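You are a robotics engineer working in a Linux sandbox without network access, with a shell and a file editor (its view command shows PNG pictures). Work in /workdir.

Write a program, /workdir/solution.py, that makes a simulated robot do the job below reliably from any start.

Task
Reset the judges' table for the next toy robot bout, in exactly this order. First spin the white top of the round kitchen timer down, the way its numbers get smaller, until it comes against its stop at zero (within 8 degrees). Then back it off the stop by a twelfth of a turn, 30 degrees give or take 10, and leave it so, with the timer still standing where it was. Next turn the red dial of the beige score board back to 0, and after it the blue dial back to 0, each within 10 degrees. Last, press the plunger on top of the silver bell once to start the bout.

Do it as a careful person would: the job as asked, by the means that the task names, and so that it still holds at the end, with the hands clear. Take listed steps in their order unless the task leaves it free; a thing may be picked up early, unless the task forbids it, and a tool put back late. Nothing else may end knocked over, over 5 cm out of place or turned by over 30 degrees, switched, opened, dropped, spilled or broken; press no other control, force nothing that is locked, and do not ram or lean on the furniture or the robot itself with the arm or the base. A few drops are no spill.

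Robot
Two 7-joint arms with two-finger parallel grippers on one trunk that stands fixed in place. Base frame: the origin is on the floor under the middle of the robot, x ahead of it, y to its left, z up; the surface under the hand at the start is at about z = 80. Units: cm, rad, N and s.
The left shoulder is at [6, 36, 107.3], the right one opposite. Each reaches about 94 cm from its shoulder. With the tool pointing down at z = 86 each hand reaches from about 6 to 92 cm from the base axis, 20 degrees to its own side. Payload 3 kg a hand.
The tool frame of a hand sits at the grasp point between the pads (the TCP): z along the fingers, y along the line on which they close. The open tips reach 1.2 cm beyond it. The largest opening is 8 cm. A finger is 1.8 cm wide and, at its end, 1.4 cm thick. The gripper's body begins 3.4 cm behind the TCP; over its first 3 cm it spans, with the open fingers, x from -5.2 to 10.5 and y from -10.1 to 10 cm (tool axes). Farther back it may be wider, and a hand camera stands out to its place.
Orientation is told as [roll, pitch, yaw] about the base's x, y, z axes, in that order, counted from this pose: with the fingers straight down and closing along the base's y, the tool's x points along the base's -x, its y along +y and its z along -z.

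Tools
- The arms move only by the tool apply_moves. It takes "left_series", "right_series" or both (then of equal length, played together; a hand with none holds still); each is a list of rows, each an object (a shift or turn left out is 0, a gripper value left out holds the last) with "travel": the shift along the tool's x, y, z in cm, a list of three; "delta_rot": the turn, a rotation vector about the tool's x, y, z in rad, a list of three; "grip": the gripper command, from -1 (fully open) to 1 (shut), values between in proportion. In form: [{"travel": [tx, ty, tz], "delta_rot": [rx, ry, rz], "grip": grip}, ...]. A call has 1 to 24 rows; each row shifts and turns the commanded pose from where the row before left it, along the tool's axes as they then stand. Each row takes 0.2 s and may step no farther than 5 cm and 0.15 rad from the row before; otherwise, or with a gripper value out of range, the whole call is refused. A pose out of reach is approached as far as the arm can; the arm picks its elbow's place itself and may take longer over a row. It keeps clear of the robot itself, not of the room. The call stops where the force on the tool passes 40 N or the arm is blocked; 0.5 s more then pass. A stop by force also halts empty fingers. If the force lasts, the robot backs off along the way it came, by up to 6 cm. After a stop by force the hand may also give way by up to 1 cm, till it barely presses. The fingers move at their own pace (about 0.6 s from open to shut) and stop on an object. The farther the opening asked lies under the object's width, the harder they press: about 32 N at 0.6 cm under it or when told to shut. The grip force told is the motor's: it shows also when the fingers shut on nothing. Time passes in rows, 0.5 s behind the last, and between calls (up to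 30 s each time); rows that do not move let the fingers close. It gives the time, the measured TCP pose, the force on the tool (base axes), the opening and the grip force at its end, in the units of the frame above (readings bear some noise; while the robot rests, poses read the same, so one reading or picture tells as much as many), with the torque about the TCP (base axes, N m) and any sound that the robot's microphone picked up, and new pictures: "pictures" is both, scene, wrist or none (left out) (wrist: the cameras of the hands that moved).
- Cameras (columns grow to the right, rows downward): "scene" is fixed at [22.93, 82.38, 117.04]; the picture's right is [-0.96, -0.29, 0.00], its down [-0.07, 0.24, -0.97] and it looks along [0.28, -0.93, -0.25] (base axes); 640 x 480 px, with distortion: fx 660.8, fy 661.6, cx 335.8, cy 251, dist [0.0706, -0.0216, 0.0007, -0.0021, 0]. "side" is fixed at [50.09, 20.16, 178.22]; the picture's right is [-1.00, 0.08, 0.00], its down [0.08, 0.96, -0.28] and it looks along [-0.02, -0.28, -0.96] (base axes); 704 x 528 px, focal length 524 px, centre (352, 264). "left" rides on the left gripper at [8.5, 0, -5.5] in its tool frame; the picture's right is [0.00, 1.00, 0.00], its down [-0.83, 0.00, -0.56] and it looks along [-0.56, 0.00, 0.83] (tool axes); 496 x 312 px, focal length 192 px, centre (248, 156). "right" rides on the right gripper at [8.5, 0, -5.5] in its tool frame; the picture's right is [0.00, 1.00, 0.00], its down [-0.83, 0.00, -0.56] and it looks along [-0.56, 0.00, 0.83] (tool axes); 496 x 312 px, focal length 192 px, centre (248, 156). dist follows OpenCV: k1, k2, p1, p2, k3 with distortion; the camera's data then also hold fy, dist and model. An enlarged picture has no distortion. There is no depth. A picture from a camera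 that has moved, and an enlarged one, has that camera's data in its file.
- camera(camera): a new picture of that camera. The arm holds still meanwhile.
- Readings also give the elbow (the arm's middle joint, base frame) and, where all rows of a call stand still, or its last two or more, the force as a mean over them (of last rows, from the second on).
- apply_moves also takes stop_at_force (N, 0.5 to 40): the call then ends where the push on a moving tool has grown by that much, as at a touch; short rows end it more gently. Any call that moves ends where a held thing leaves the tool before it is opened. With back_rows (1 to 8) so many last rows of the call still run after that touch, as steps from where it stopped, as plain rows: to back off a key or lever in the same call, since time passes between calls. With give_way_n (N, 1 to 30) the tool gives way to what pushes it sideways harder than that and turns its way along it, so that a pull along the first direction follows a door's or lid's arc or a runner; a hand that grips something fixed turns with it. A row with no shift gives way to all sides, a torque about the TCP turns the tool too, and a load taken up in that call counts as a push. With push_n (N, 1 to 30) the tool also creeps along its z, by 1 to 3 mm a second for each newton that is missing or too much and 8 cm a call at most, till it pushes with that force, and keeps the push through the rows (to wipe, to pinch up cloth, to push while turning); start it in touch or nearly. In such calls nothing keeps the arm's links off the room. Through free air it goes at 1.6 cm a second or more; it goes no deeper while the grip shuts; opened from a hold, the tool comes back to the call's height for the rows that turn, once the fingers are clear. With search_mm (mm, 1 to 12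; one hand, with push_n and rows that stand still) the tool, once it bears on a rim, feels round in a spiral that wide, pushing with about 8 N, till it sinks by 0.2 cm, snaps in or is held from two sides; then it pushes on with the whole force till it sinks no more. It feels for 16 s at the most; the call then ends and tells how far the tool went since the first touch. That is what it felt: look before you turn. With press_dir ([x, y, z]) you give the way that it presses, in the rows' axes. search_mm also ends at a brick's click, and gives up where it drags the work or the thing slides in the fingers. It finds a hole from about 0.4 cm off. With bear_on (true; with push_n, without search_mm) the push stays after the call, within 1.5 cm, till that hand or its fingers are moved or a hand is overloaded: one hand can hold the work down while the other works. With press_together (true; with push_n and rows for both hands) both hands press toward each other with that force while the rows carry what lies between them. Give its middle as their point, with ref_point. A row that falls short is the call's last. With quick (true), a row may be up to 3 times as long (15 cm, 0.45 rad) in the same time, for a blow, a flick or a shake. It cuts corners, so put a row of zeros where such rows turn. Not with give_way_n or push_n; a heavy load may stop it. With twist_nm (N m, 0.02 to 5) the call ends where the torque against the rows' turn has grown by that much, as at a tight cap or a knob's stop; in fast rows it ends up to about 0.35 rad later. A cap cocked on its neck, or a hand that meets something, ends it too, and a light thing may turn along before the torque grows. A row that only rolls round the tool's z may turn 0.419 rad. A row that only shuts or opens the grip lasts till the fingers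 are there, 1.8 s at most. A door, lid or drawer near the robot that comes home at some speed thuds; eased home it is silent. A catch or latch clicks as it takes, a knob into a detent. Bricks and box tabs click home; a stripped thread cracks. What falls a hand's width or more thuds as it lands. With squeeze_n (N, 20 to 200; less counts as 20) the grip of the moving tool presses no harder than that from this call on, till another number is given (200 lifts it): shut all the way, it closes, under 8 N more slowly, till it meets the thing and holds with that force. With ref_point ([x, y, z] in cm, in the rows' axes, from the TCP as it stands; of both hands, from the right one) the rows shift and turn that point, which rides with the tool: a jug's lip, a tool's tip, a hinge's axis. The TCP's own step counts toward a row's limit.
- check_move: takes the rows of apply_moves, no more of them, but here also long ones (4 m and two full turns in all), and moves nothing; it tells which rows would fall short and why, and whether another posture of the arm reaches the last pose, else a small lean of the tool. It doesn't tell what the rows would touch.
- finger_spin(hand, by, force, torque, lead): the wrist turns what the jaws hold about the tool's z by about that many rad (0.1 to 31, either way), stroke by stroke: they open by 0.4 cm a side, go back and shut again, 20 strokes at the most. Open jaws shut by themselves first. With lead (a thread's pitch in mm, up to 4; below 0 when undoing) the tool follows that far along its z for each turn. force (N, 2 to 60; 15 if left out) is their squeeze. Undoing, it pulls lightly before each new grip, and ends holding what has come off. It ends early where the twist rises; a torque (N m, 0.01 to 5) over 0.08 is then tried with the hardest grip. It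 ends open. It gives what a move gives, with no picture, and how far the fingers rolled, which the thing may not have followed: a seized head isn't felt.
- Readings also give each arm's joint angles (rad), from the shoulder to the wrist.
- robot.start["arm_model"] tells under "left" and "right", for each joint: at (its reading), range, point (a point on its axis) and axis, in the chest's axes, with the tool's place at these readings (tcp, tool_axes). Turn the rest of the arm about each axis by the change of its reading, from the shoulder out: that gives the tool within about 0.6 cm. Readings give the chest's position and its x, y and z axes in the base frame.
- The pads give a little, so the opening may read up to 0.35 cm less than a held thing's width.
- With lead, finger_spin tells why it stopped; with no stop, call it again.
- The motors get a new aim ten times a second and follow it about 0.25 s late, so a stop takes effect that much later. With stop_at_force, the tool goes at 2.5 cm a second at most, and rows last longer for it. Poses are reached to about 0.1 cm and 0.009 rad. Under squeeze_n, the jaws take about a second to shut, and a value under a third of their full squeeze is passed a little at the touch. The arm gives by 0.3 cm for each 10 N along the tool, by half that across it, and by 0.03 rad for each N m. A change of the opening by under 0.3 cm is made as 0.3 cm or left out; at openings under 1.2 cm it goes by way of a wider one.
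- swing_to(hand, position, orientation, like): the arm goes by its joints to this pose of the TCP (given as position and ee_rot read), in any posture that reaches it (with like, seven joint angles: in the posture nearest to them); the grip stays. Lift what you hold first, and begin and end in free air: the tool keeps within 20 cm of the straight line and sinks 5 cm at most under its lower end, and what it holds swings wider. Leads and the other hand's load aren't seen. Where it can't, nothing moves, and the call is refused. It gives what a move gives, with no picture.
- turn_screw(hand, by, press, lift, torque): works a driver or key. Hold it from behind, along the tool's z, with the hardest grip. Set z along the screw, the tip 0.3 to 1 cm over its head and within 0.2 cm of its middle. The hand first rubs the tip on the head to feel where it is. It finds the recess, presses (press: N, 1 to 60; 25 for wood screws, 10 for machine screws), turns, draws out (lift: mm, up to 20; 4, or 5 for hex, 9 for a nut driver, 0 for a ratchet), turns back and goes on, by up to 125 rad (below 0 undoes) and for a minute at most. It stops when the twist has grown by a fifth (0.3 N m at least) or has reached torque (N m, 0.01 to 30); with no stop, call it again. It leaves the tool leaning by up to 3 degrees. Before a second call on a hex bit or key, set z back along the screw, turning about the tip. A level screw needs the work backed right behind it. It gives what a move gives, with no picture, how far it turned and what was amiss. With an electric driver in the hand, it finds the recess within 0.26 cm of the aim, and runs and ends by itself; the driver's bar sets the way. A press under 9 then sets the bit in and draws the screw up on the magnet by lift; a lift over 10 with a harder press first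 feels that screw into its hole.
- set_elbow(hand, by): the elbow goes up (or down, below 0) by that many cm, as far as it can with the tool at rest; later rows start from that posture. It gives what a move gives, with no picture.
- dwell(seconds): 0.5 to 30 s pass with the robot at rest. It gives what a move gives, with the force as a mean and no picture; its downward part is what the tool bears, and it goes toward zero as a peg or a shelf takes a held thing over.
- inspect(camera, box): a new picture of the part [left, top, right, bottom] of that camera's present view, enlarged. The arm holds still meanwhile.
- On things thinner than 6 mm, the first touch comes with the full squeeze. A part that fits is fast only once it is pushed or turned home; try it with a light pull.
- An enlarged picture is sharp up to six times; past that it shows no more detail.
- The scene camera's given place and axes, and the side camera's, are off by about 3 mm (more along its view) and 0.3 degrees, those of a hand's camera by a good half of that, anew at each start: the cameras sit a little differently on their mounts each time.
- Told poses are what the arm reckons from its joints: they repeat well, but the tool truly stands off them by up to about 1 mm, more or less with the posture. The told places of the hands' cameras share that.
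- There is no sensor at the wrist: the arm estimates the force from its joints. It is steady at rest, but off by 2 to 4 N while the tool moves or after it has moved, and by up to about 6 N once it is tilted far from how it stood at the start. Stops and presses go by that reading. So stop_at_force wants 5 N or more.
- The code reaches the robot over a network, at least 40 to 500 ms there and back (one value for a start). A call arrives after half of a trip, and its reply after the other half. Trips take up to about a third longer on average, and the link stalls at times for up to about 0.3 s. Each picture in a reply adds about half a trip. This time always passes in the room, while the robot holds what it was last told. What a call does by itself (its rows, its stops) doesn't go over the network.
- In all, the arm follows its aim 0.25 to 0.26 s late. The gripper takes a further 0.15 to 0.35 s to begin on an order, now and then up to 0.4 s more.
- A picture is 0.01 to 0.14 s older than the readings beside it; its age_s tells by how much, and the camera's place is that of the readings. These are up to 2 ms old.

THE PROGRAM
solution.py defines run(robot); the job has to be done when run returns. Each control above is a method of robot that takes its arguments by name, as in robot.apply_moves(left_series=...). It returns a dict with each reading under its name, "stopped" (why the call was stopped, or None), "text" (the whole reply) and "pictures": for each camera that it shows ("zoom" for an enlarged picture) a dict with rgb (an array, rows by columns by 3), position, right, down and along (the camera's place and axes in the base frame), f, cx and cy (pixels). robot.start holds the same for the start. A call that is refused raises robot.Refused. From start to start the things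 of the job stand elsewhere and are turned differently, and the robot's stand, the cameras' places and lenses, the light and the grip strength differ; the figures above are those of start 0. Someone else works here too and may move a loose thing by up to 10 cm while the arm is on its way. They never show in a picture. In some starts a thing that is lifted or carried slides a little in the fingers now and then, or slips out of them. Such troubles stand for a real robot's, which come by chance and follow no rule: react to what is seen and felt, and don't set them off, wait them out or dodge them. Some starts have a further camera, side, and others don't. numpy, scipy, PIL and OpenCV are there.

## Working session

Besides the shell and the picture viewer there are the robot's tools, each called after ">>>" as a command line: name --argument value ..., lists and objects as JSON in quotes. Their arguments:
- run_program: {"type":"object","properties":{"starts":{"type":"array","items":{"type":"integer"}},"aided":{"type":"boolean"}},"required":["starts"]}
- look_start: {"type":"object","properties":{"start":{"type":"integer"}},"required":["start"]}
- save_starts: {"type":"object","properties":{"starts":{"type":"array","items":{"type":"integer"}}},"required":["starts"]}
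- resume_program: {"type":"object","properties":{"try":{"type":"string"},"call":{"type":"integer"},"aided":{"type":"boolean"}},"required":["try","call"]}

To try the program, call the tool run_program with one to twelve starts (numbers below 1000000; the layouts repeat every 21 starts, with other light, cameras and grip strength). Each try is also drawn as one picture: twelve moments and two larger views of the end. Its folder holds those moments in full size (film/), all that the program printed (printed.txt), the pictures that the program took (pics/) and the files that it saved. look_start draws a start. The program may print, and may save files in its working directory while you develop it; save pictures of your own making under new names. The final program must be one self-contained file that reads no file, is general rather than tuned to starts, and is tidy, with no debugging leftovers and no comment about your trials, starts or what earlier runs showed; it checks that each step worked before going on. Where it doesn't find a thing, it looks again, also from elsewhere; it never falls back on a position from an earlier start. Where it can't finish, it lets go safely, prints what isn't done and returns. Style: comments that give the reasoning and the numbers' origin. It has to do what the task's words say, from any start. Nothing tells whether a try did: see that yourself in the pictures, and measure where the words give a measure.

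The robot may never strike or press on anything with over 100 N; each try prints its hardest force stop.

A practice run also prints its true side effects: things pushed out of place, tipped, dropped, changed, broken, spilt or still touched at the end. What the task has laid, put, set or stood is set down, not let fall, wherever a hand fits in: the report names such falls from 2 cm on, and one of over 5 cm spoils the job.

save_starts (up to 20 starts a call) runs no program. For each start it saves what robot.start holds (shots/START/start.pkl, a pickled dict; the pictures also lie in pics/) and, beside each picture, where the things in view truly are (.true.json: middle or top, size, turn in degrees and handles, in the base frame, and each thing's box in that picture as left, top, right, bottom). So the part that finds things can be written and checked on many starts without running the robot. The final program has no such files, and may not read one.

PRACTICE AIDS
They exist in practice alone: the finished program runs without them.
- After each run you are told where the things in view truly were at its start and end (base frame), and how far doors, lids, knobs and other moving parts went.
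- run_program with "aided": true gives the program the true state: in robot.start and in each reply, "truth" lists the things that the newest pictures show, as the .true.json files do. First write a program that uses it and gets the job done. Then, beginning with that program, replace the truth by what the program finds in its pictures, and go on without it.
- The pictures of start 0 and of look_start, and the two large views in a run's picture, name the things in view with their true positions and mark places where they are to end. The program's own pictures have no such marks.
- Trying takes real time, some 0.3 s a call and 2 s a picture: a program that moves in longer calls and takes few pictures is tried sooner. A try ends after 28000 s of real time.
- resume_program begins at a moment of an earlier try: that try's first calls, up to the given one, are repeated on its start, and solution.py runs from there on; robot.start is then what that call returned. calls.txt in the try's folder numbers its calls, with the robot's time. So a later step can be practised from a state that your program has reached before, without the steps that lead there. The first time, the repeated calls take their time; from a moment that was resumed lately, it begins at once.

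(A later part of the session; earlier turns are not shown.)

```bash
cd /workdir && cat src/p3_arm.py src/p4_job.py
```

```text
# ---------------------------------------------------------------------------------------------
# The arms
# ---------------------------------------------------------------------------------------------

def box_points(x, y, z):
    """Points at most 1 cm apart on the faces of a box."""
    ticks = [np.linspace(lo, hi, math.ceil(hi - lo) + 1) for lo, hi in (x, y, z)]
    points = np.stack(np.meshgrid(*ticks), axis=-1).reshape(-1, 3)
    return points[((points == points.min(0)) | (points == points.max(0))).any(1)]


def finger_points(opening):
    """Both fingers in tool axes: 1.8 wide, 1.4 thick at the pad and 2.6 near the gripper's body."""
    face = opening / 2
    finger = np.vstack([box_points((-0.9, 0.9), (face, face + 1.4), (-0.8, 1.2)),
                        box_points((-1.0, 1.0), (face, face + 2.6), (-3.4, -0.8))])
    return np.vstack([finger, finger * [1, -1, 1]])


OPEN_FINGERS = finger_points(8.0)

# The rest of the hand in tool axes, measured in pictures of it.
HAND_POINTS = np.vstack([
    box_points((-2.0, 2.0), (-10.2, 10.2), (-11.0, -3.4)),              # gripper's body
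    box_points((-5.3, -2.0), (-1.7, 1.7), (-8.5, -4.7)),                # plug on its back
    box_points((7.4, 11.0), (-1.3, 1.3), (-8.3, -5.0)),                 # camera
    box_points((2.0, 7.4), (-0.6, 0.6), (-9.5, -7.0)),                  # camera's bracket
    at_height(9.3 * direction(np.arange(0, 360, 8) * DEG), -11.5)])     # wrist with its handle


def above(pose):
    """The same pose at the travel height, if it is lower than that."""
    return pose._replace(position=at_height(pose.position[:2], max(pose.position[2], TRAVEL_Z)))


def clearance(pose, points, columns):
    """Least distance between the hand (points in tool axes) and the columns; below 0 inside."""
    placed = pose.position + points @ tool_axes(pose.yaw, pose.pitch).T
    least = math.inf
    for column in columns:
        beside = np.linalg.norm(placed[:, :2] - column.xy, axis=1) - column.radius
        over = placed[:, 2] - column.top
        gaps = np.where((beside > 0) & (over > 0), np.hypot(beside, over), np.maximum(beside, over))
        least = min(least, gaps.min())
    return least


class Kinematics:
    """Tells which poses an arm reaches with room to spare in every joint.

    An arm that runs into a joint limit stalls and reports a force that is not there. The last
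    joint gets the widest margin, as its angle depends on where the arm puts its elbow.
    """
    MARGIN = np.array([0.15, 0.15, 0.15, 0.15, 0.15, 0.15, 0.35])

    def __init__(self, start, hand):
        model, chest = start["arm_model"][hand], np.array(start["chest position"])
        self.home = np.array(model["at"])
        self.low, self.high = np.array(model["range"]).T
        self.points = np.array(model["point"]) + chest
        self.axes = np.array(model["axis"]) / np.linalg.norm(model["axis"], axis=1)[:, None]
        self.tcp = np.array(model["tcp"]) + chest
        self.tool = Rotation.from_matrix(np.array(model["tool_axes"]).T).as_matrix()
        self.shoulder = self.points[0, :2]

    def azimuth(self, position):
        return heading(position[:2] - self.shoulder)

    def unwound(self, pose):
        """The same pose with its yaw in the one full turn that the last joint can cover."""
        middle = self.azimuth(pose.position) + (self.low[6] + self.high[6]) / 2 * np.sign(self.axes[6, 2])
        return pose._replace(yaw=middle + wrap(pose.yaw - middle))

    def forward(self, joints):
        """TCP, tool axes and Jacobian at these joint angles."""
        turns = Rotation.from_rotvec(self.axes * (joints - self.home)[:, None]).as_matrix()
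        rotation, shift = np.eye(3), np.zeros(3)
        axes, points = np.empty((7, 3)), np.empty((7, 3))
        for k, turn in enumerate(turns):
            axes[k], points[k] = rotation @ self.axes[k], rotation @ self.points[k] + shift
            rotation = rotation @ turn
            shift = points[k] - rotation @ self.points[k]
        tcp = rotation @ self.tcp + shift
        return tcp, rotation @ self.tool, np.vstack([np.cross(axes, tcp - points).T, axes.T])

    def reaches(self, pose):
        """Whether the pose (its yaw as it stands, not wrapped) is reached with the elbow up."""
        swing = self.azimuth(pose.position) - self.azimuth(self.tcp)
        seed = self.home.copy()
        seed[0] += swing * np.sign(self.axes[0, 2])
        seed[6] += (pose.yaw - heading(-self.tool[:, 0]) - swing) * np.sign(self.axes[6, 2])
        # Damped Newton steps; a rad of turn weighs like 30 cm, the length of the arm's links.
        weight = np.array([1, 1, 1, 30, 30, 30.0])
        joints, wanted = seed, tool_axes(pose.yaw, pose.pitch)
        for _ in range(15):
            tcp, axes, jacobian = self.forward(joints)
            error = weight * np.r_[pose.position - tcp, Rotation.from_matrix(wanted @ axes.T).as_rotvec()]
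            if np.abs(error).max() < 0.1:
                bent = joints[3] > 0.8     # a nearly straight arm is singular
                return bent and np.all((joints > self.low + self.MARGIN) & (joints < self.high - self.MARGIN))
            jacobian = jacobian * weight[:, None]
            step = jacobian.T @ np.linalg.solve(jacobian @ jacobian.T + np.eye(6), error)
            joints = joints + step / max(1.0, np.abs(step).max() / 0.5)
        return False


class Arm:
    """One arm with its gripper and its camera."""
    # The limits of apply_moves, less what a first row needs to make up for the arm's own error.
    ROW_CM, ROW_RAD, CALL_ROWS = 4.5, 0.14, 24

    def __init__(self, robot, hand):
        self.robot, self.hand = robot, hand
        self.readings = robot.start
        self.kinematics = Kinematics(robot.start, hand)
        view = View(robot.start["pictures"][hand])
        self.camera_place = self.axes.T @ (view.eye - self.position)
        self.camera_axes = view.axes @ self.axes
        self.lens = view.focal, view.middle, np.array(view.rgb.shape[1::-1])
        self.camera_error = np.zeros(3)     # in tool axes; see Job.calibrate

    def read(self, name):
        return self.readings[f"{self.hand}_{name}"]

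    @property
    def position(self):
        return np.array(self.read("position"), float)

    @property
    def axes(self):
        roll, pitch, yaw = self.read("ee_rot")
        return tool_axes(yaw, pitch, roll)

    @property
    def pose(self):
        _, pitch, yaw = self.read("ee_rot")
        return self.kinematics.unwound(Pose(self.position, yaw, pitch))

    # -- moving --

    def play(self, rows, **options):
        """Runs rows, in as many calls as it takes; returns why they were stopped, or None."""
        for first in range(0, len(rows), self.CALL_ROWS):
            series = {f"{self.hand}_series": rows[first:first + self.CALL_ROWS]}
            self.readings = self.robot.apply_moves(**series, **options)
            if self.readings["stopped"]:
                return self.readings["stopped"]
        return None

    def shift_row(self, shift):
        """A row that shifts the tool by a vector of the base frame."""
        return {"travel": (self.axes.T @ shift).tolist()}

    @staticmethod
    def grip_row(opening):
        return {"grip": 1 - opening / 4}     # -1 is the full 8 cm, 1 is shut

    def line(self, start, end, bulge=0.0):
        """Poses one row apart from start to end, bowed away from the shoulder by bulge.

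        A way that is bowed inward is so for want of reach: the hand also stands upright on it.
        """
        upright = 1.0 if bulge < 0 else 0.0
        length = np.linalg.norm(end.position - start.position) + math.pi * abs(bulge)
        lean = abs(end.pitch - start.pitch) + upright * math.pi * max(abs(start.pitch), abs(end.pitch))
        turn = math.hypot(end.yaw - start.yaw, lean)
        count = math.ceil(max(length / self.ROW_CM, turn / self.ROW_RAD) - 1e-3)
        outward = at_height(direction(self.kinematics.azimuth((start.position + end.position) / 2)), 0)
        poses = []
        for s in np.linspace(0, 1, count + 1)[1:]:
            position, yaw, pitch = (a + s * (b - a) for a, b in zip(start, end))
            bow = math.sin(math.pi * s)
            poses.append(Pose(position + bow * bulge * outward, yaw, pitch * (1 - bow * upright)))
        return poses

    def rows_through(self, poses):
        rows, position, axes = [], self.position, self.axes
        for pose in poses:
            after = tool_axes(pose.yaw, pose.pitch)
            rows.append({"travel": (axes.T @ (pose.position - position)).tolist(),
                         "delta_rot": Rotation.from_matrix(axes.T @ after).as_rotvec().tolist()})
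            position, axes = pose.position, after
        return rows

    def go(self, pose, opening=8.0):
        """Rises to the travel height if need be, and moves to a pose at or above that height."""
        start = self.pose
        rise = self.line(start, above(start))
        # The straight way may pass too near the shoulder or too far from it: then bow it.
        ways = [self.line(above(start), self.kinematics.unwound(pose), bulge) for bulge in (0, 6, -6, 12, -12, 18)]
        way = next((w for w in ways if all(map(self.kinematics.reaches, w[1:-1:2]))), ways[0])
        rows = self.rows_through(rise + way)
        # The last row stands still, so that the arm is at rest for a picture.
        rows += [{}]
        rows[len(rise)].update(self.grip_row(opening))
        stopped = self.play(rows)
        if stopped or np.linalg.norm(self.position - pose.position) > 1.0:
            raise Trouble(f"the {self.hand} arm did not get where it was sent ({stopped})")

    def lower(self, position):
        """Goes down to a position from above it, and stops at the first touch."""
        start = self.pose
        # 10 N is clear of the 2 to 4 N by which the force reading wanders in motion.
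        stopped = self.play(self.rows_through(self.line(start, start._replace(position=position))), stop_at_force=10)
        if stopped or np.linalg.norm(self.position - position) > 0.5:
            raise Trouble(f"the {self.hand} hand was held up on its way down ({stopped})")

    def grip(self, width, squeeze):
        """Shuts the fingers and checks that they hold something of that width."""
        self.play([self.grip_row(0.0), {}, {}], squeeze_n=squeeze)
        # The pads give, so the opening reads up to 0.35 less than the width.
        if not width - 0.6 < self.read("opening") < width + 0.4:
            raise Trouble(f"the fingers closed to {self.read('opening')} cm instead of {width} cm")

    def bear_down(self, force):
        """Pushes what the hand holds onto the table; returns the force that was reached."""
        unloaded, height, borne = self.read("mean force")[2], self.position[2], 0.0
        for most in (0.6 * force, force, force):
            # The arm gives by 0.03 cm for each N: a little less than that never overshoots.
            step = 0.027 * min(force - borne, most)
            if self.play([self.shift_row([0, 0, -step / 2])] * 2 + [{}, {}]):
                raise Trouble("pressing down was stopped")
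            borne = self.read("mean force")[2] - unloaded
            # Once the fingers begin to slide, they bear all that they can.
            if borne > force - 3 or height - self.position[2] > 0.25:
                break
        return borne

    def spin(self, turn, pace, **options):
        """Turns the hand about the vertical through the TCP, by up to pace in each row."""
        count = math.ceil(abs(turn) / pace)
        return self.play([{"delta_rot": (self.axes.T @ [0, 0, turn / count]).tolist()}] * count, **options)

    def let_go(self, opening, borne=0.0):
        """Takes most of the push off, so that the fingers do not snap down, and opens them."""
        # Four fifths of the 0.03 cm by which the arm gives for each N: it never pulls upward.
        self.play([self.shift_row([0, 0, 0.024 * borne]), {}, self.grip_row(opening)])

    def plan_sweep(self, point, opening, turns, yaws, columns):
        """Poses for a grip at point and a turn about the vertical, clear of the columns.

        turns are the turns that would do, best first; yaws are (cost, yaw) pairs to begin from.
        Leaning the hand helps past a tall neighbour and near the shoulder. Its range keeps the
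        camera and the plug 1 cm higher than the grip, and so above all low things on the table.
        """
        hand = np.vstack([HAND_POINTS, finger_points(opening)])
        columns = [c for c in columns if np.linalg.norm(c.xy - point[:2]) < c.radius + 18]
        starts = []
        for (cost, yaw), pitch in itertools.product(yaws, (0.0, 0.15, -0.15, 0.3, -0.3, 0.42, 0.55)):
            # Leaning lowers a corner of the finger tips, which are 1.2 long and 0.9 to each side.
            dip = 1.2 * math.cos(pitch) + 0.9 * abs(math.sin(pitch)) - 1.2
            start = self.kinematics.unwound(Pose(point + [0, 0, dip], yaw, pitch))
            starts.append((cost + 6 * abs(pitch) + 0.3 * abs(start.yaw - self.pose.yaw), start))
        starts.sort(key=lambda entry: entry[0])
        # Room comes first, then the longest turn, then an upright hand near its present yaw. The
        # least room is still twice the error in a column's place.
        for room, turn, (_, start) in itertools.product((2.0, 1.4, 1.0, 0.6), turns, starts):
            steps = np.linspace(0, turn, math.ceil(abs(turn) / (5 * DEG)) + 1)
            sweep = [start._replace(yaw=start.yaw + step) for step in steps]
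            if all(clearance(pose, hand, columns) > room for pose in sweep):
                if all(map(self.kinematics.reaches, sweep[::3] + [sweep[-1], above(start), above(sweep[-1])])):
                    return sweep
        raise Trouble(f"there is no room for the {self.hand} hand at {np.round(point)}")

    # -- looking --

    def look(self, point=None, radius=0.0):
        """A picture enlarged to show radius cm around a point, or else the whole view.

        Both are taken with inspect, whose pictures have no distortion.
        """
        focal, middle, size = self.lens
        box = np.r_[0, 0, size]
        if point is not None:
            seen = self.camera_axes @ (self.axes.T @ (point - self.position) - self.camera_place)
            pixel = (middle + focal * seen[:2] / seen[2]).clip(10, size - 10)
            half = focal * radius * np.linalg.norm(seen) / seen[2] ** 2
            box = np.r_[np.maximum(pixel - half, 0), np.minimum(pixel + half, size)]
        reply = self.robot.inspect(camera=self.hand, box=[int(round(edge)) for edge in box])
        return View(reply["pictures"]["zoom"], self.axes @ self.camera_error)

    def shows(self, pose, point, radius):
        """Whether a ball is wholly in the picture from this pose, and clear of the open fingers."""
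        focal, middle, _ = self.lens
        toward = tool_axes(pose.yaw, pose.pitch).T @ (point - pose.position) - self.camera_place
        seen = self.camera_axes @ toward
< truncated lines 288-394 >
...od
    def pick_out(arm, wide, thing, middle):
        """The thing's xy, or None: likely spots in a wide picture are enlarged, one by one."""
        for spot in spots(wide, thing, middle, 32):
            close = arm.look(at_height(spot, thing.profile[0][1]), thing.frame + 1)
            centre = recognise(close, thing, spot)
            # Other things are red or blue too, but only a dial has a pointer.
            if centre is not None and (thing not in DIALS or read_pointer(close, thing, centre) is not None):
                return centre
        return None

    def locate(self):
        """Looks from one place after another till nothing is missing."""
        for place in self.hints + SURVEY:
            if not self.missing:
                break
            arm = self.arm_at(place)
            self.look_down(arm, place, TABLE, 0.0, 37)
            wide = arm.look()
            for thing in list(self.missing):
                centre = self.pick_out(arm, wide, thing, place)
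                if centre is not None:
                    self.places[thing] = centre
                    self.missing.remove(thing)
        # The trophy is only something to keep away from: the job can do without it.
        self.missing = [thing for thing in self.missing if thing is not TROPHY]
        if self.missing:
            raise Trouble("not found: " + ", ".join(thing.name for thing in self.missing))
        if self.dial_zero is None:
            self.measure_board()

    def forget(self, thing):
        """Drops all that is known of a thing, so that it is looked for anew."""
        self.hints = [self.places[thing]]
        self.missing = list(DIALS) if thing in DIALS else [thing]
        for lost in self.missing:
            del self.places[lost]
        if thing in DIALS:
            self.dial_zero = None
        elif thing is TIMER:
            self.mark = self.reading = None

    def sight(self, arm, thing):
        """A close picture of a thing from where the hand is, and the sighting made in it."""
        z = thing.profile[0][1]
        view = arm.look(at_height(self.places[thing], z), thing.frame)
        centre = recognise(view, thing, self.places[thing])
        if centre is None:
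            raise Lost(thing)
        return view, Sighting(centre, z, view.eye, arm.axes)

    def place_anew(self, arm, thing):
        """Looks straight down on a loose thing, takes its place from that picture and returns the picture."""
        self.look_down(arm, self.places[thing], thing.profile[0][1], thing.frame - 1, 22)
        view, sighting = self.sight(arm, thing)
        self.places[thing] = sighting.xy
        return view

    def calibrate(self, arm, sightings):
        """Places things (thing -> its sightings) and takes out the camera's mounting error."""
        errors = []
        for thing, seen in sightings.items():
            self.places[thing], error, disagreement = reconcile(seen)
            # Six times the scatter of a sighting: the thing has moved between the pictures.
            if disagreement > 0.25:
                raise Lost(thing)
            errors.append(error)
        arm.camera_error += np.mean(errors, axis=0)

    def measure_board(self):
        """The knobs do not give, so the grip on them has to be true to a millimetre.

        They are looked at twice, with the hand turned half round in between.
        """
        middle = (self.places[RED] + self.places[BLUE]) / 2
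        arm = self.arm_at(middle)
        sightings = {dial: [] for dial in DIALS}
        for side in (0, math.pi):
            arm.go(arm.viewpoint(at_height(middle, TABLE + 2), 7, arm.kinematics.azimuth(middle) + side, 0, 23))
            for dial, seen in sightings.items():
                seen.append(self.sight(arm, dial)[1])
        self.calibrate(arm, sightings)
        # On the board the knobs stand 9.1 apart, and the digit 0 of each lies 8.5 degrees
        # counter-clockwise of the way from the blue one to the red one.
        across = self.places[RED] - self.places[BLUE]
        if abs(np.linalg.norm(across) - 9.1) > 1:
            raise Lost(RED)
        self.dial_zero = heading(across) + 8.5 * DEG

    def obstacles(self, arm, work, z):
        """The tall things round a grip at height z; those that may matter are looked at anew."""
        columns = []
        for thing, shape in SHAPES.items():
            if thing is work or thing not in self.places:
                continue
            # The gripper's body sweeps 11 cm round, from 3.4 above the grip on (1 more is kept
            # free), and someone may have moved the thing by 10 since it was seen.
            distance = np.linalg.norm(self.places[thing] - self.places[work])
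            handles = None
            if any(TABLE + height > z + 2.4 and distance < 11 + radius + 10 for radius, height in shape):
                view = self.place_anew(arm, thing)
                if thing is TROPHY:
                    handles = read_handles(view, self.places[thing])
            parts = [Column(self.places[thing], radius, TABLE + height) for radius, height in shape]
            if handles is not None:
                # The handles are only 0.8 thick: the hand may use the rest of their circle.
                cup, circle = parts
                parts = [cup] + [Column(cup.xy + out * direction(handles), 0.4, circle.top)
                                 for out in (-4.8, -4.2, -3.6, 3.6, 4.2, 4.8)]
            columns += parts
        return columns

    def hover(self, arm, thing, pose, opening):
        """Goes above a pose and makes sure, last thing before going down, that the thing is there."""
        arm.go(above(pose), opening)
        # The fingers come down with 0.85 to spare on either side of a knob or of the timer.
        if np.linalg.norm(self.sight(arm, thing)[1].xy - self.places[thing]) > 0.6:
            raise Lost(thing)

    # -- the timer --

    def read_timer(self, arm):
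        """How far the timer is from its stop: the angle from its 0 to the red mark."""
        if self.reading is not None:
            return self.reading
        # Each view reads 52 degrees to either side, so four go all round. None of these needs
        # the hand between the timer and the shoulder, and the wrist takes them in one turn.
        outward = arm.kinematics.azimuth(self.places[TIMER])
        mirror = 1 if arm.hand == "left" else -1
        sides = [outward + mirror * side * DEG for side in (-45, 45, 135, -135, 0, 90, -90)]
        if self.mark is not None:
            sides.insert(0, self.mark - BACK_OFF / 2)
        # The first reading takes at least three views, to calibrate the camera as well.
        least_views = 3 if self.mark is None else 1
        mark, zero, sightings = None, None, []
        for side in sides:
            arm.go(arm.viewpoint(at_height(self.places[TIMER], TABLE + 4.5), 4, side, 45 * DEG, 23))
            view, sighting = self.sight(arm, TIMER)
            self.places[TIMER] = sighting.xy
            sightings.append(sighting)
            new_mark, new_zero = read_scale(view, sighting.xy)
            mark = mark if new_mark is None else new_mark
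            zero = zero if new_zero is None else new_zero
            if mark is not None and zero is not None and len(sightings) >= least_views:
                break
        else:
            raise Trouble("the timer's scale cannot be read")
        if len(sightings) > 1:
            self.calibrate(arm, {TIMER: sightings})
        # The top turns through 355 degrees; what is left of the circle is a 0 read slightly low.
        reading = (mark - zero) % (2 * math.pi)
        self.mark, self.reading = mark, reading if reading < 356 * DEG else 0.0
        print(f"The timer shows {self.reading / DEG:.1f} degrees.")
        return self.reading

    def twist_timer(self, arm, turn):
        """One stroke on the timer's top, by that turn or as much of it as there is room for."""
        # The pads' give and the creep of the base take some 2 degrees and 1.5 % of a stroke.
        turn = 1.015 * turn + math.copysign(2 * DEG, turn)
        # The finger tips, 1.2 below the TCP, stay 0.75 above the seam and take the top alone.
        z = TABLE + 5.35
        columns = self.obstacles(arm, TIMER, z)
        sweep = arm.plan_sweep(at_height(self.places[TIMER], z), 8.0, [turn, turn / 2, turn / 3], ANY_YAW, columns)
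        self.hover(arm, TIMER, sweep[0], 8.0)
        self.reading = None
        arm.lower(sweep[0].position)
        # The timer stands loose and would turn along. Pressed onto the table, its base holds;
        # a light grip and a brisk turn let it creep least.
        arm.grip(width=6.3, squeeze=25)
        borne = arm.bear_down(27)
        stopped = arm.spin(sweep[-1].yaw - sweep[0].yaw, arm.ROW_RAD)
        if stopped:
            raise Trouble(f"turning the timer was stopped ({stopped})")
        arm.let_go(8.0, borne)

    def turn_timer_down(self):
        arm = self.arm_at(self.places[TIMER])
        for _ in range(8):
            reading = self.read_timer(arm)
            # The scale is read to about 1.5 degrees, so this is well within the 8 that are asked.
            if reading < 4 * DEG:
                return
            # The numbers grow counter-clockwise, so that is the way that brings 0 to the mark.
            # 3 degrees more bring it surely against the stop, where the base merely follows.
            self.twist_timer(arm, reading + 3 * DEG)
        raise Trouble("the timer does not come to its stop")

    def back_timer_off(self):
        arm = self.arm_at(self.places[TIMER])
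        for _ in range(6):
            reading = self.read_timer(arm)
            if BACK_OFF_RANGE[0] < reading < BACK_OFF_RANGE[1]:
                self.timer_left = reading, arm.readings["time_s"]
                return
            self.twist_timer(arm, reading - BACK_OFF)
        raise Trouble("the timer cannot be set to a twelfth of a turn")

    # -- the score board --

    def zero_dial(self, dial):
        arm = self.arm_at((self.places[RED] + self.places[BLUE]) / 2)
        # The finger tips end 0.35 above the board, which is 1.2 thick.
        z = TABLE + 2.75
        columns = self.obstacles(arm, dial, z)
        for _ in range(6):
            self.look_down(arm, self.places[dial], TABLE + 2, 3, 23)
            view, sighting = self.sight(arm, dial)
            pointer = read_pointer(view, dial, sighting.xy)
            if pointer is None:
                raise Trouble(f"the pointer of the {dial.name} cannot be seen")
            # The digits 0 to 5 run clockwise, a detent of 40 degrees apart; the circle is cut
            # in the middle of the 160 degrees that have none.
            turn = (self.dial_zero - pointer + 80 * DEG) % (2 * math.pi) - 80 * DEG
            print(f"The {dial.name} is {turn / DEG:.1f} degrees from 0.")
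            if abs(turn) < 6 * DEG:
                return
            # The pads close across the pointer; up to 30 degrees off that they still miss it.
            yaws = [(abs(skew) / 15, pointer + (skew + flip) * DEG)
                    for skew in range(-30, 31, 10) for flip in (0, 180)]
            sweep = arm.plan_sweep(at_height(self.places[dial], z), 4.0, [turn, min(turn, 40 * DEG)], yaws, columns)
            self.hover(arm, dial, sweep[0], 4.0)
            arm.lower(sweep[0].position)
            arm.grip(width=2.3, squeeze=20)
            # The detents take less than 0.15 N m: much more than that is the dial's stop.
            arm.spin(sweep[-1].yaw - sweep[0].yaw, 0.12, twist_nm=0.4)
            arm.let_go(4.0)
        raise Trouble(f"the {dial.name} does not come to 0")

    # -- the bell --

    def ring_bell(self):
        if self.rung:
            return
        arm = self.arm_at(self.places[BELL])
        # The plunger's top is 6.4 high and it travels 0.6. The shut finger tips, 1.25 below the
        # TCP, are sent 0.25 farther than that, which the arm's own give turns into some 8 N.
        z = TABLE + 6.4 - 0.6 - 0.25 + 1.25
        columns = self.obstacles(arm, BELL, z)
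        self.place_anew(arm, BELL)
        bottom = arm.plan_sweep(at_height(self.places[BELL], z), 0.0, [0.0], ANY_YAW, columns)[0]
        self.hover(arm, BELL, bottom, 0.0)
        arm.lower(bottom.position + [0, 0, 1.6])
        unloaded = arm.read("ft_force")[2]
        # While the bell stays silent the push grows, without letting up: it remains one press.
        for depth in (1.6, 0.25, 0.25):
            stopped = arm.play([arm.shift_row([0, 0, -depth / 4])] * 4, stop_at_force=20)
            heard = arm.readings.get("heard")
            if heard or stopped:
                break
        # A plunger that is felt to stand at the end of its way must not be pressed again either.
        self.rung = bool(heard) or (not stopped and arm.read("ft_force")[2] - unloaded > 12)
        arm.go(above(arm.pose), 0.0)
        if not self.rung:
            raise Trouble("the bell's plunger was neither heard nor felt to go down")
        print("The bell is rung.")

    def finish(self):
        for arm in self.arms.values():
            self.park(arm)
        reading, since = self.timer_left
        reading -= RUN_DOWN * (max(arm.readings["time_s"] for arm in self.arms.values()) - since)
        if reading < 20 * DEG:
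            print(f"Not done: the timer has run down to about {reading / DEG:.0f} degrees meanwhile.")
        else:
            print(f"The table is reset; by now the timer is at about {reading / DEG:.0f} degrees.")

    # -- all of it --

    def persevere(self, step):
        """Runs a step. Each step begins by looking, so after trouble it can simply begin again."""
        for tries_left in (4, 3, 2, 1, 0):
            try:
                self.withdraw()
                self.locate()
                return step()
            except Trouble as trouble:
                if not tries_left:
                    raise
                print(f"Looking again: {trouble}.")
                if isinstance(trouble, Lost):
                    self.forget(trouble.thing)


def run(robot):
    job = Job(robot)
    steps = [("turning the timer down to its stop", job.turn_timer_down),
             ("backing the timer off", job.back_timer_off),
             ("turning the red dial to 0", lambda: job.zero_dial(RED)),
             ("turning the blue dial to 0", lambda: job.zero_dial(BLUE)),
             ("pressing the bell", job.ring_bell),
             ("taking the hands away", job.finish)]
    for done, (_, step) in enumerate(steps):
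        try:
            job.persevere(step)
        except (Trouble, robot.Refused) as trouble:
            # The order is part of the job, so the later steps are left as well.
            print(f"Stopped: {trouble}. Not done: {'; '.join(name for name, _ in steps[done:])}.")
            try:
                job.withdraw()
            except (Trouble, robot.Refused) as hindrance:
                print(f"The hand is not clear: {hindrance}.")
            return
```

```bash
cd /workdir && sed -n 283,318p src/p3_arm.py && sed -n 1,82p src/p4_job.py; cat dev/wrap.py; cat dev/rec.py; cat dev/scale_dbg.py
```

```text
    def shows(self, pose, point, radius):
        """Whether a ball is wholly in the picture from this pose, and clear of the open fingers."""
        focal, middle, _ = self.lens
        toward = tool_axes(pose.yaw, pose.pitch).T @ (point - pose.position) - self.camera_place
        seen = self.camera_axes @ toward
        spread = math.asin(min(1.0, radius / np.linalg.norm(toward)))
        inside = np.abs(np.arctan2(seen[:2], seen[2])) + spread < np.arctan(middle / focal)
        fingers = OPEN_FINGERS - self.camera_place
        nearest = (fingers @ toward / np.linalg.norm(fingers, axis=1)).max() / np.linalg.norm(toward)
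        return inside.all() and nearest < math.cos(spread)

    def viewpoint(self, point, radius, azimuth, slant, distance):
        """A pose from which the camera sees a ball, as nearly as possible from the given side.

        slant is the angle between the line of sight and the vertical. Each concession below has
        its cost in front: the side of the camera matters most, then its slant and distance, and
        the hand's own posture least.
        """
        asides = [(0, 0), (2, 20), (2, -20), (5, 40), (5, -40)]
        retreats = [(0, 1.0, 1.0), (1.5, 0.8, 1.25), (3, 0.7, 1.6)]
        twists = [(0, 0), (0.6, 30), (0.6, -30), (1.2, 60), (1.2, -60), (1.8, 90), (1.8, -90)]
        leans = [(0, 0.0), (0.3, 0.25), (0.3, -0.25), (0.8, 0.5), (0.8, -0.5)]
        options = sorted(itertools.product(asides, retreats, twists, leans),
                         key=lambda option: sum(part[0] for part in option))
        for (_, aside), (_, steeper, farther), (_, twist), (_, lean) in options:
            side, tilt = azimuth + aside * DEG, slant * steeper
            eye = point + distance * farther * at_height(direction(side) * math.sin(tilt), math.cos(tilt))
            yaw, pitch = side + math.pi + twist * DEG, CAMERA_DOWN - tilt + lean
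            position = eye - tool_axes(yaw, pitch) @ self.camera_place
            pose = self.kinematics.unwound(Pose(position, yaw, pitch))
            # Outside this range of pitch the camera or the wrist would hang below the fingers.
            if (position[2] >= TRAVEL_Z and -0.5 <= pitch <= 0.9
                    and self.shows(pose, point, radius) and self.kinematics.reaches(pose)):
                return pose
        raise Trouble(f"the {self.hand} camera cannot be brought to look at {np.round(point)}")


# ---------------------------------------------------------------------------------------------
# The job
# ---------------------------------------------------------------------------------------------

# Places that the search looks down on, one after another, till it has found everything. Each
# picture covers about 50 by 90 cm; they overlap, since the fingers hide two corners of each.
SURVEY = [(58, -10), (46, 24), (64, 12), (70, -18), (42, 42), (42, -20), (44, 4), (66, 34)]

# What stands tall enough to be in the hand's way, as (radius, height) of nested cylinders: the
# timer; the bell's foot, dome and plunger; the trophy's cup and the circle round its handles.
SHAPES = {TIMER: [(3.2, 6.1)], BELL: [(4.2, 4.2), (2.6, 5.2), (0.8, 6.4)], TROPHY: [(3.2, 10.5), (5.2, 9.7)]}

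# The timer runs down by itself, by 0.1 degrees a second. Left near the upper end of the 20 to 40
# degrees that are asked, it is near their middle when the rest of the job, a good minute, is done.
RUN_DOWN = 0.1 * DEG
BACK_OFF, BACK_OFF_RANGE = 35 * DEG, (32 * DEG, 38 * DEG)

# For a grip on something round, no yaw of the hand costs more than another.
ANY_YAW = [(0.0, yaw * DEG) for yaw in range(0, 360, 10)]


class Lost(Trouble):
    """A thing is not where it was last seen."""

    def __init__(self, thing):
        super().__init__(f"the {thing.name} is not where it was seen")
        self.thing = thing


class Job:
    """The steps of the job, and what has been seen of the table so far."""

    def __init__(self, robot):
        self.arms = {hand: Arm(robot, hand) for hand in ("left", "right")}
        self.missing = [RED, BLUE, BELL, TIMER, TROPHY]
        self.hints = []         # where a missing thing was last: the first place to look
        self.places = {}        # thing -> xy where it was last seen
        self.dial_zero = None   # azimuth of the 0 of both score dials
        self.mark = None        # azimuth of the timer's red mark
        self.reading = None     # what the timer showed, as long as nothing has touched it since
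        self.timer_left = None  # its reading and the time when it was left backed off
        self.rung = False

    # -- arms --

    @staticmethod
    def park(arm):
        """Puts a hand high up, ahead of its shoulder and a little outward: out of the other one's way."""
        rest = Pose(at_height(arm.kinematics.shoulder * [1, 1.28] + [42, 0], TABLE + 30), 0.0, 0.0)
        if np.linalg.norm(arm.position - rest.position) > 2:
            arm.go(rest)

    def arm_at(self, xy):
        """The arm on the side of that place, after the other one has made room."""
        mine, other = ("left", "right") if xy[1] >= 0 else ("right", "left")
        self.park(self.arms[other])
        return self.arms[mine]

    def withdraw(self):
        """Lets go of whatever a lowered hand may hold, and lifts it straight up."""
        for arm in self.arms.values():
            if arm.position[2] < TRAVEL_Z - 1:
                opening = min(8.0, arm.read("opening") + 1.7)
                arm.let_go(opening, max(arm.read("ft_force")[2], 0.0))
                arm.go(above(arm.pose), opening)

    # -- finding --

    @staticmethod
    def look_down(arm, xy, z, radius, distance):
        """Brings the camera over a point, on the side of the arm's shoulder if it can."""
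        azimuth = arm.kinematics.azimuth(np.asarray(xy)) + math.pi
        arm.go(arm.viewpoint(at_height(xy, z), radius, azimuth, 8 * DEG, distance))

    @staticmethod
    def pick_out(arm, wide, thing, middle):
        """The thing's xy, or None: likely spots in a wide picture are enlarged, one by one."""
        for spot in spots(wide, thing, middle, 32):
            close = arm.look(at_height(spot, thing.profile[0][1]), thing.frame + 1)
            centre = recognise(close, thing, spot)
            # Other things are red or blue too, but only a dial has a pointer.

_run=run; _print=print
def run(robot):
    global print
    r=Rec(robot)
    def print(*a):
        t=r.truth; tm=t.get('kitchen timer',{})
        _print(*a,f"[t={r.last['time_s']} dial={t.get('dial',{}).get('now')} yaw={tm.get('yaw')}]" if t else f"[t={r.last['time_s']}]")
    def spy(name,fmt):
        f=getattr(Arm,name)
        def g(self,*a,**k):
            out=f(self,*a,**k); _print('   ',name,fmt(self,a,out)); return out
        setattr(Arm,name,g)
    spy('bear_down',lambda s,a,o:f"{o:.0f} z{s.position[2]} grip {s.read('grip_force')} open {s.read('opening')}")
    spy('spin',lambda s,a,o:f"{a[0]/DEG:.0f} pitch {s.pose.pitch:.2f} {o} F{s.read('ft_force')} M{s.read('moment')[2]} z{s.position[2]} {s.readings.get('heard')}")
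    f=Arm.play
    def play(self,rows,**k):
        o=f(self,rows,**k)
        if k.get('stop_at_force')==20: _print('    bell',o,self.position[2],self.read('ft_force'),repr(self.readings.get('heard')))
        if o: _print('    STOP',self.hand,o,'at',self.position,self.read('ft_force'),self.read('moment'),self.read('joint angles'),len(rows),k)
        if 'force' in self.readings['text'].split('time_s')[0]: _print('    TEXT',self.readings['text'][:300])
        return o
    Arm.play=play
    try: _run(r)
    finally: r.save()

import pickle
class Rec:
    """Development proxy: keeps truth and pictures."""
    def __init__(s,robot):
        s.robot=robot; s.start=robot.start; s.Refused=robot.Refused; s.truth={}; s.log=[]; s.tag=''; s.last=robot.start; s.note(robot.start,'start',{})
    def note(s,r,name,kw):
        t=r.get('truth') or []
        if isinstance(t,dict): t=t.get('things',[])
        for x in t: s.truth[x['name']]=x
        if 'left_position' in r: s.last=r
        for k,p in (r.get('pictures') or {}).items():
            if name!='start': s.log.append(dict(tag=s.tag,cam=kw.get('camera'),pic=p,truth=dict(s.truth),t=s.last['time_s'],state={k:v for k,v in s.last.items() if k.startswith(('left_','right_'))}))
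        return r
    def __getattr__(s,n):
        f=getattr(s.robot,n)
        return lambda **kw: s.note(f(**kw),n,kw)
    def save(s): pickle.dump(s.log,open('log.pkl','wb'))
import json,sys
from PIL import Image
exec(''.join(open(f'/workdir/src/{f}.py').read() for f in ('p1_base','p2_vision')))
def load(f):
    d=json.load(open(f.replace('.png','.json'))); d['rgb']=np.array(Image.open(f).convert('RGB')); return View(d),d
def strip(view,centre,lo=2.4,hi=5.2):
    az=heading(view.eye[:2]-centre)+np.arange(-80,80,.25)*DEG
    h=TABLE+np.arange(hi,lo,-.0137); ring=centre+3.15*direction(az)
    return np.nan_to_num(view.colours(at_height(np.tile(ring,(len(h),1,1)),h[:,None])))
if __name__=='__main__':
    run=sys.argv[1]; near=np.array(eval(sys.argv[2])); out=[]
    for n in sys.argv[3:]:
        v,d=load(f'{run}/pics/{int(n):03d}_zoom.png'); c=recognise(v,TIMER,near)
        m,z=read_scale(v,c)[:2]; f=lambda a:None if a is None else round(wrap(a)/DEG,1)
        print(n,c.round(2),'side',f(heading(v.eye[:2]-c)),'mark',f(m),'zero',f(z),'age',d['age_s'],'eye',v.eye)
        out.append(strip(v,c))
    Image.fromarray(np.vstack(out).astype('uint8')).resize((1280,out[0].shape[0]*len(out)*2)).save('/workdir/dev/t.png')
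```

```bash
cd /workdir && ls runs | tail -30; ls runs/018; ls runs/018/*847* ; cat runs/018/*847*/printed.txt; ls runs/018/*847*/pics | head -60; ls dev
```

```text
016_start17
016_start18
016_start4
016_start6
016_start9
017_start0
017_start1
017_start2
017_start3
017_start4
018_start105
018_start1059
018_start1165
018_start211
018_start317
018_start423
018_start529
018_start635
018_start741
018_start847
018_start953
019_start529
019_start953
020_start529
021_start529
022_start953
023_start529
024_start847
025_start847
026_start847
base.py
collect.py
data.py
ev.py
faults.py
fuzz_plan.py
grid.py
kin.py
m_scene0.png
m_scene1.png
m_side0.png
m_side1.png
rec.py
scale_dbg.py
solution_v1.py
t.png
t.py
t2.png
t2.py
test_plan.py
test_view.py
truth.py
wrap.pyls: cannot access 'runs/018': No such file or directory
ls: cannot access 'runs/018/*847*': No such file or directory
cat: 'runs/018/*847*/printed.txt': No such file or directory
ls: cannot access 'runs/018/*847*/pics': No such file or directory
```

```bash
cd /workdir && cat runs/018_start847/printed.txt; ls runs/018_start847/pics | head -80; cat runs/018_start847/calls.txt | cut -c1-200 | head -50
```

```text
The timer shows 231.2 degrees.
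The timer shows 1.0 degrees.
The timer shows 32.3 degrees.
The red dial is 79.6 degrees from 0.
The red dial is 0.3 degrees from 0.
The blue dial is 40.5 degrees from 0.
The blue dial is 0.2 degrees from 0.
The bell is rung.
The table is reset; by now the timer is at about 26 degrees.
000_left.json
000_left.png
000_right.json
000_right.png
000_scene.json
000_scene.png
000_side.json
000_side.png
003_zoom.json
003_zoom.png
004_zoom.json
004_zoom.png
006_zoom.json
006_zoom.png
007_zoom.json
007_zoom.png
008_zoom.json
008_zoom.png
009_zoom.json
009_zoom.png
010_zoom.json
010_zoom.png
011_zoom.json
011_zoom.png
012_zoom.json
012_zoom.png
016_zoom.json
016_zoom.png
017_zoom.json
017_zoom.png
022_zoom.json
022_zoom.png
023_zoom.json
023_zoom.png
026_zoom.json
026_zoom.png
027_zoom.json
027_zoom.png
032_zoom.json
032_zoom.png
034_zoom.json
034_zoom.png
037_zoom.json
037_zoom.png
040_zoom.json
040_zoom.png
053_zoom.json
053_zoom.png
056_zoom.json
056_zoom.png
058_zoom.json
058_zoom.png
060_zoom.json
060_zoom.png
071_zoom.json
071_zoom.png
075_zoom.json
075_zoom.png
077_zoom.json
077_zoom.png
080_zoom.json
080_zoom.png
082_zoom.json
082_zoom.png
090_zoom.json
090_zoom.png
092_zoom.json
092_zoom.png
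095_zoom.json
095_zoom.png
097_zoom.json
097_zoom.png
105_zoom.json
105_zoom.png
107_zoom.json
107_zoom.png
109_zoom.json
109_zoom.png
1 2.6 s apply_moves
2 4.8 s apply_moves
3 5.0 s inspect
4 5.3 s inspect
5 5.7 s inspect
6 6.0 s inspect
7 6.3 s inspect
8 6.6 s inspect
9 6.8 s inspect
10 7.1 s inspect
11 7.4 s inspect
12 10.2 s apply_moves
13 12.8 s apply_moves
14 13.0 s inspect
15 13.3 s inspect
16 16.1 s apply_moves
17 21.8 s apply_moves
18 22.9 s apply_moves
19 23.0 s inspect
20 23.3 s inspect
21 28.9 s apply_moves
22 29.1 s inspect
23 29.4 s inspect
24 32.3 s apply_moves
25 37.8 s apply_moves
26 39.3 s apply_moves
27 39.5 s inspect
28 42.1 s apply_moves
29 42.3 s inspect
30 47.1 s apply_moves
31 47.2 s inspect
32 52.7 s apply_moves
33 52.9 s inspect
34 57.0 s apply_moves
35 58.6 s apply_moves
36 60.1 s apply_moves
37 61.6 s apply_moves
38 67.1 s apply_moves
39 69.0 s apply_moves
40 70.7 s apply_moves
41 76.2 s apply_moves
42 80.2 s apply_moves
43 80.4 s inspect
44 82.0 s apply_moves
45 82.2 s inspect
46 84.8 s apply_moves
47 85.0 s inspect
48 86.4 s apply_moves
49 86.5 s inspect
50 90.6 s apply_moves
```

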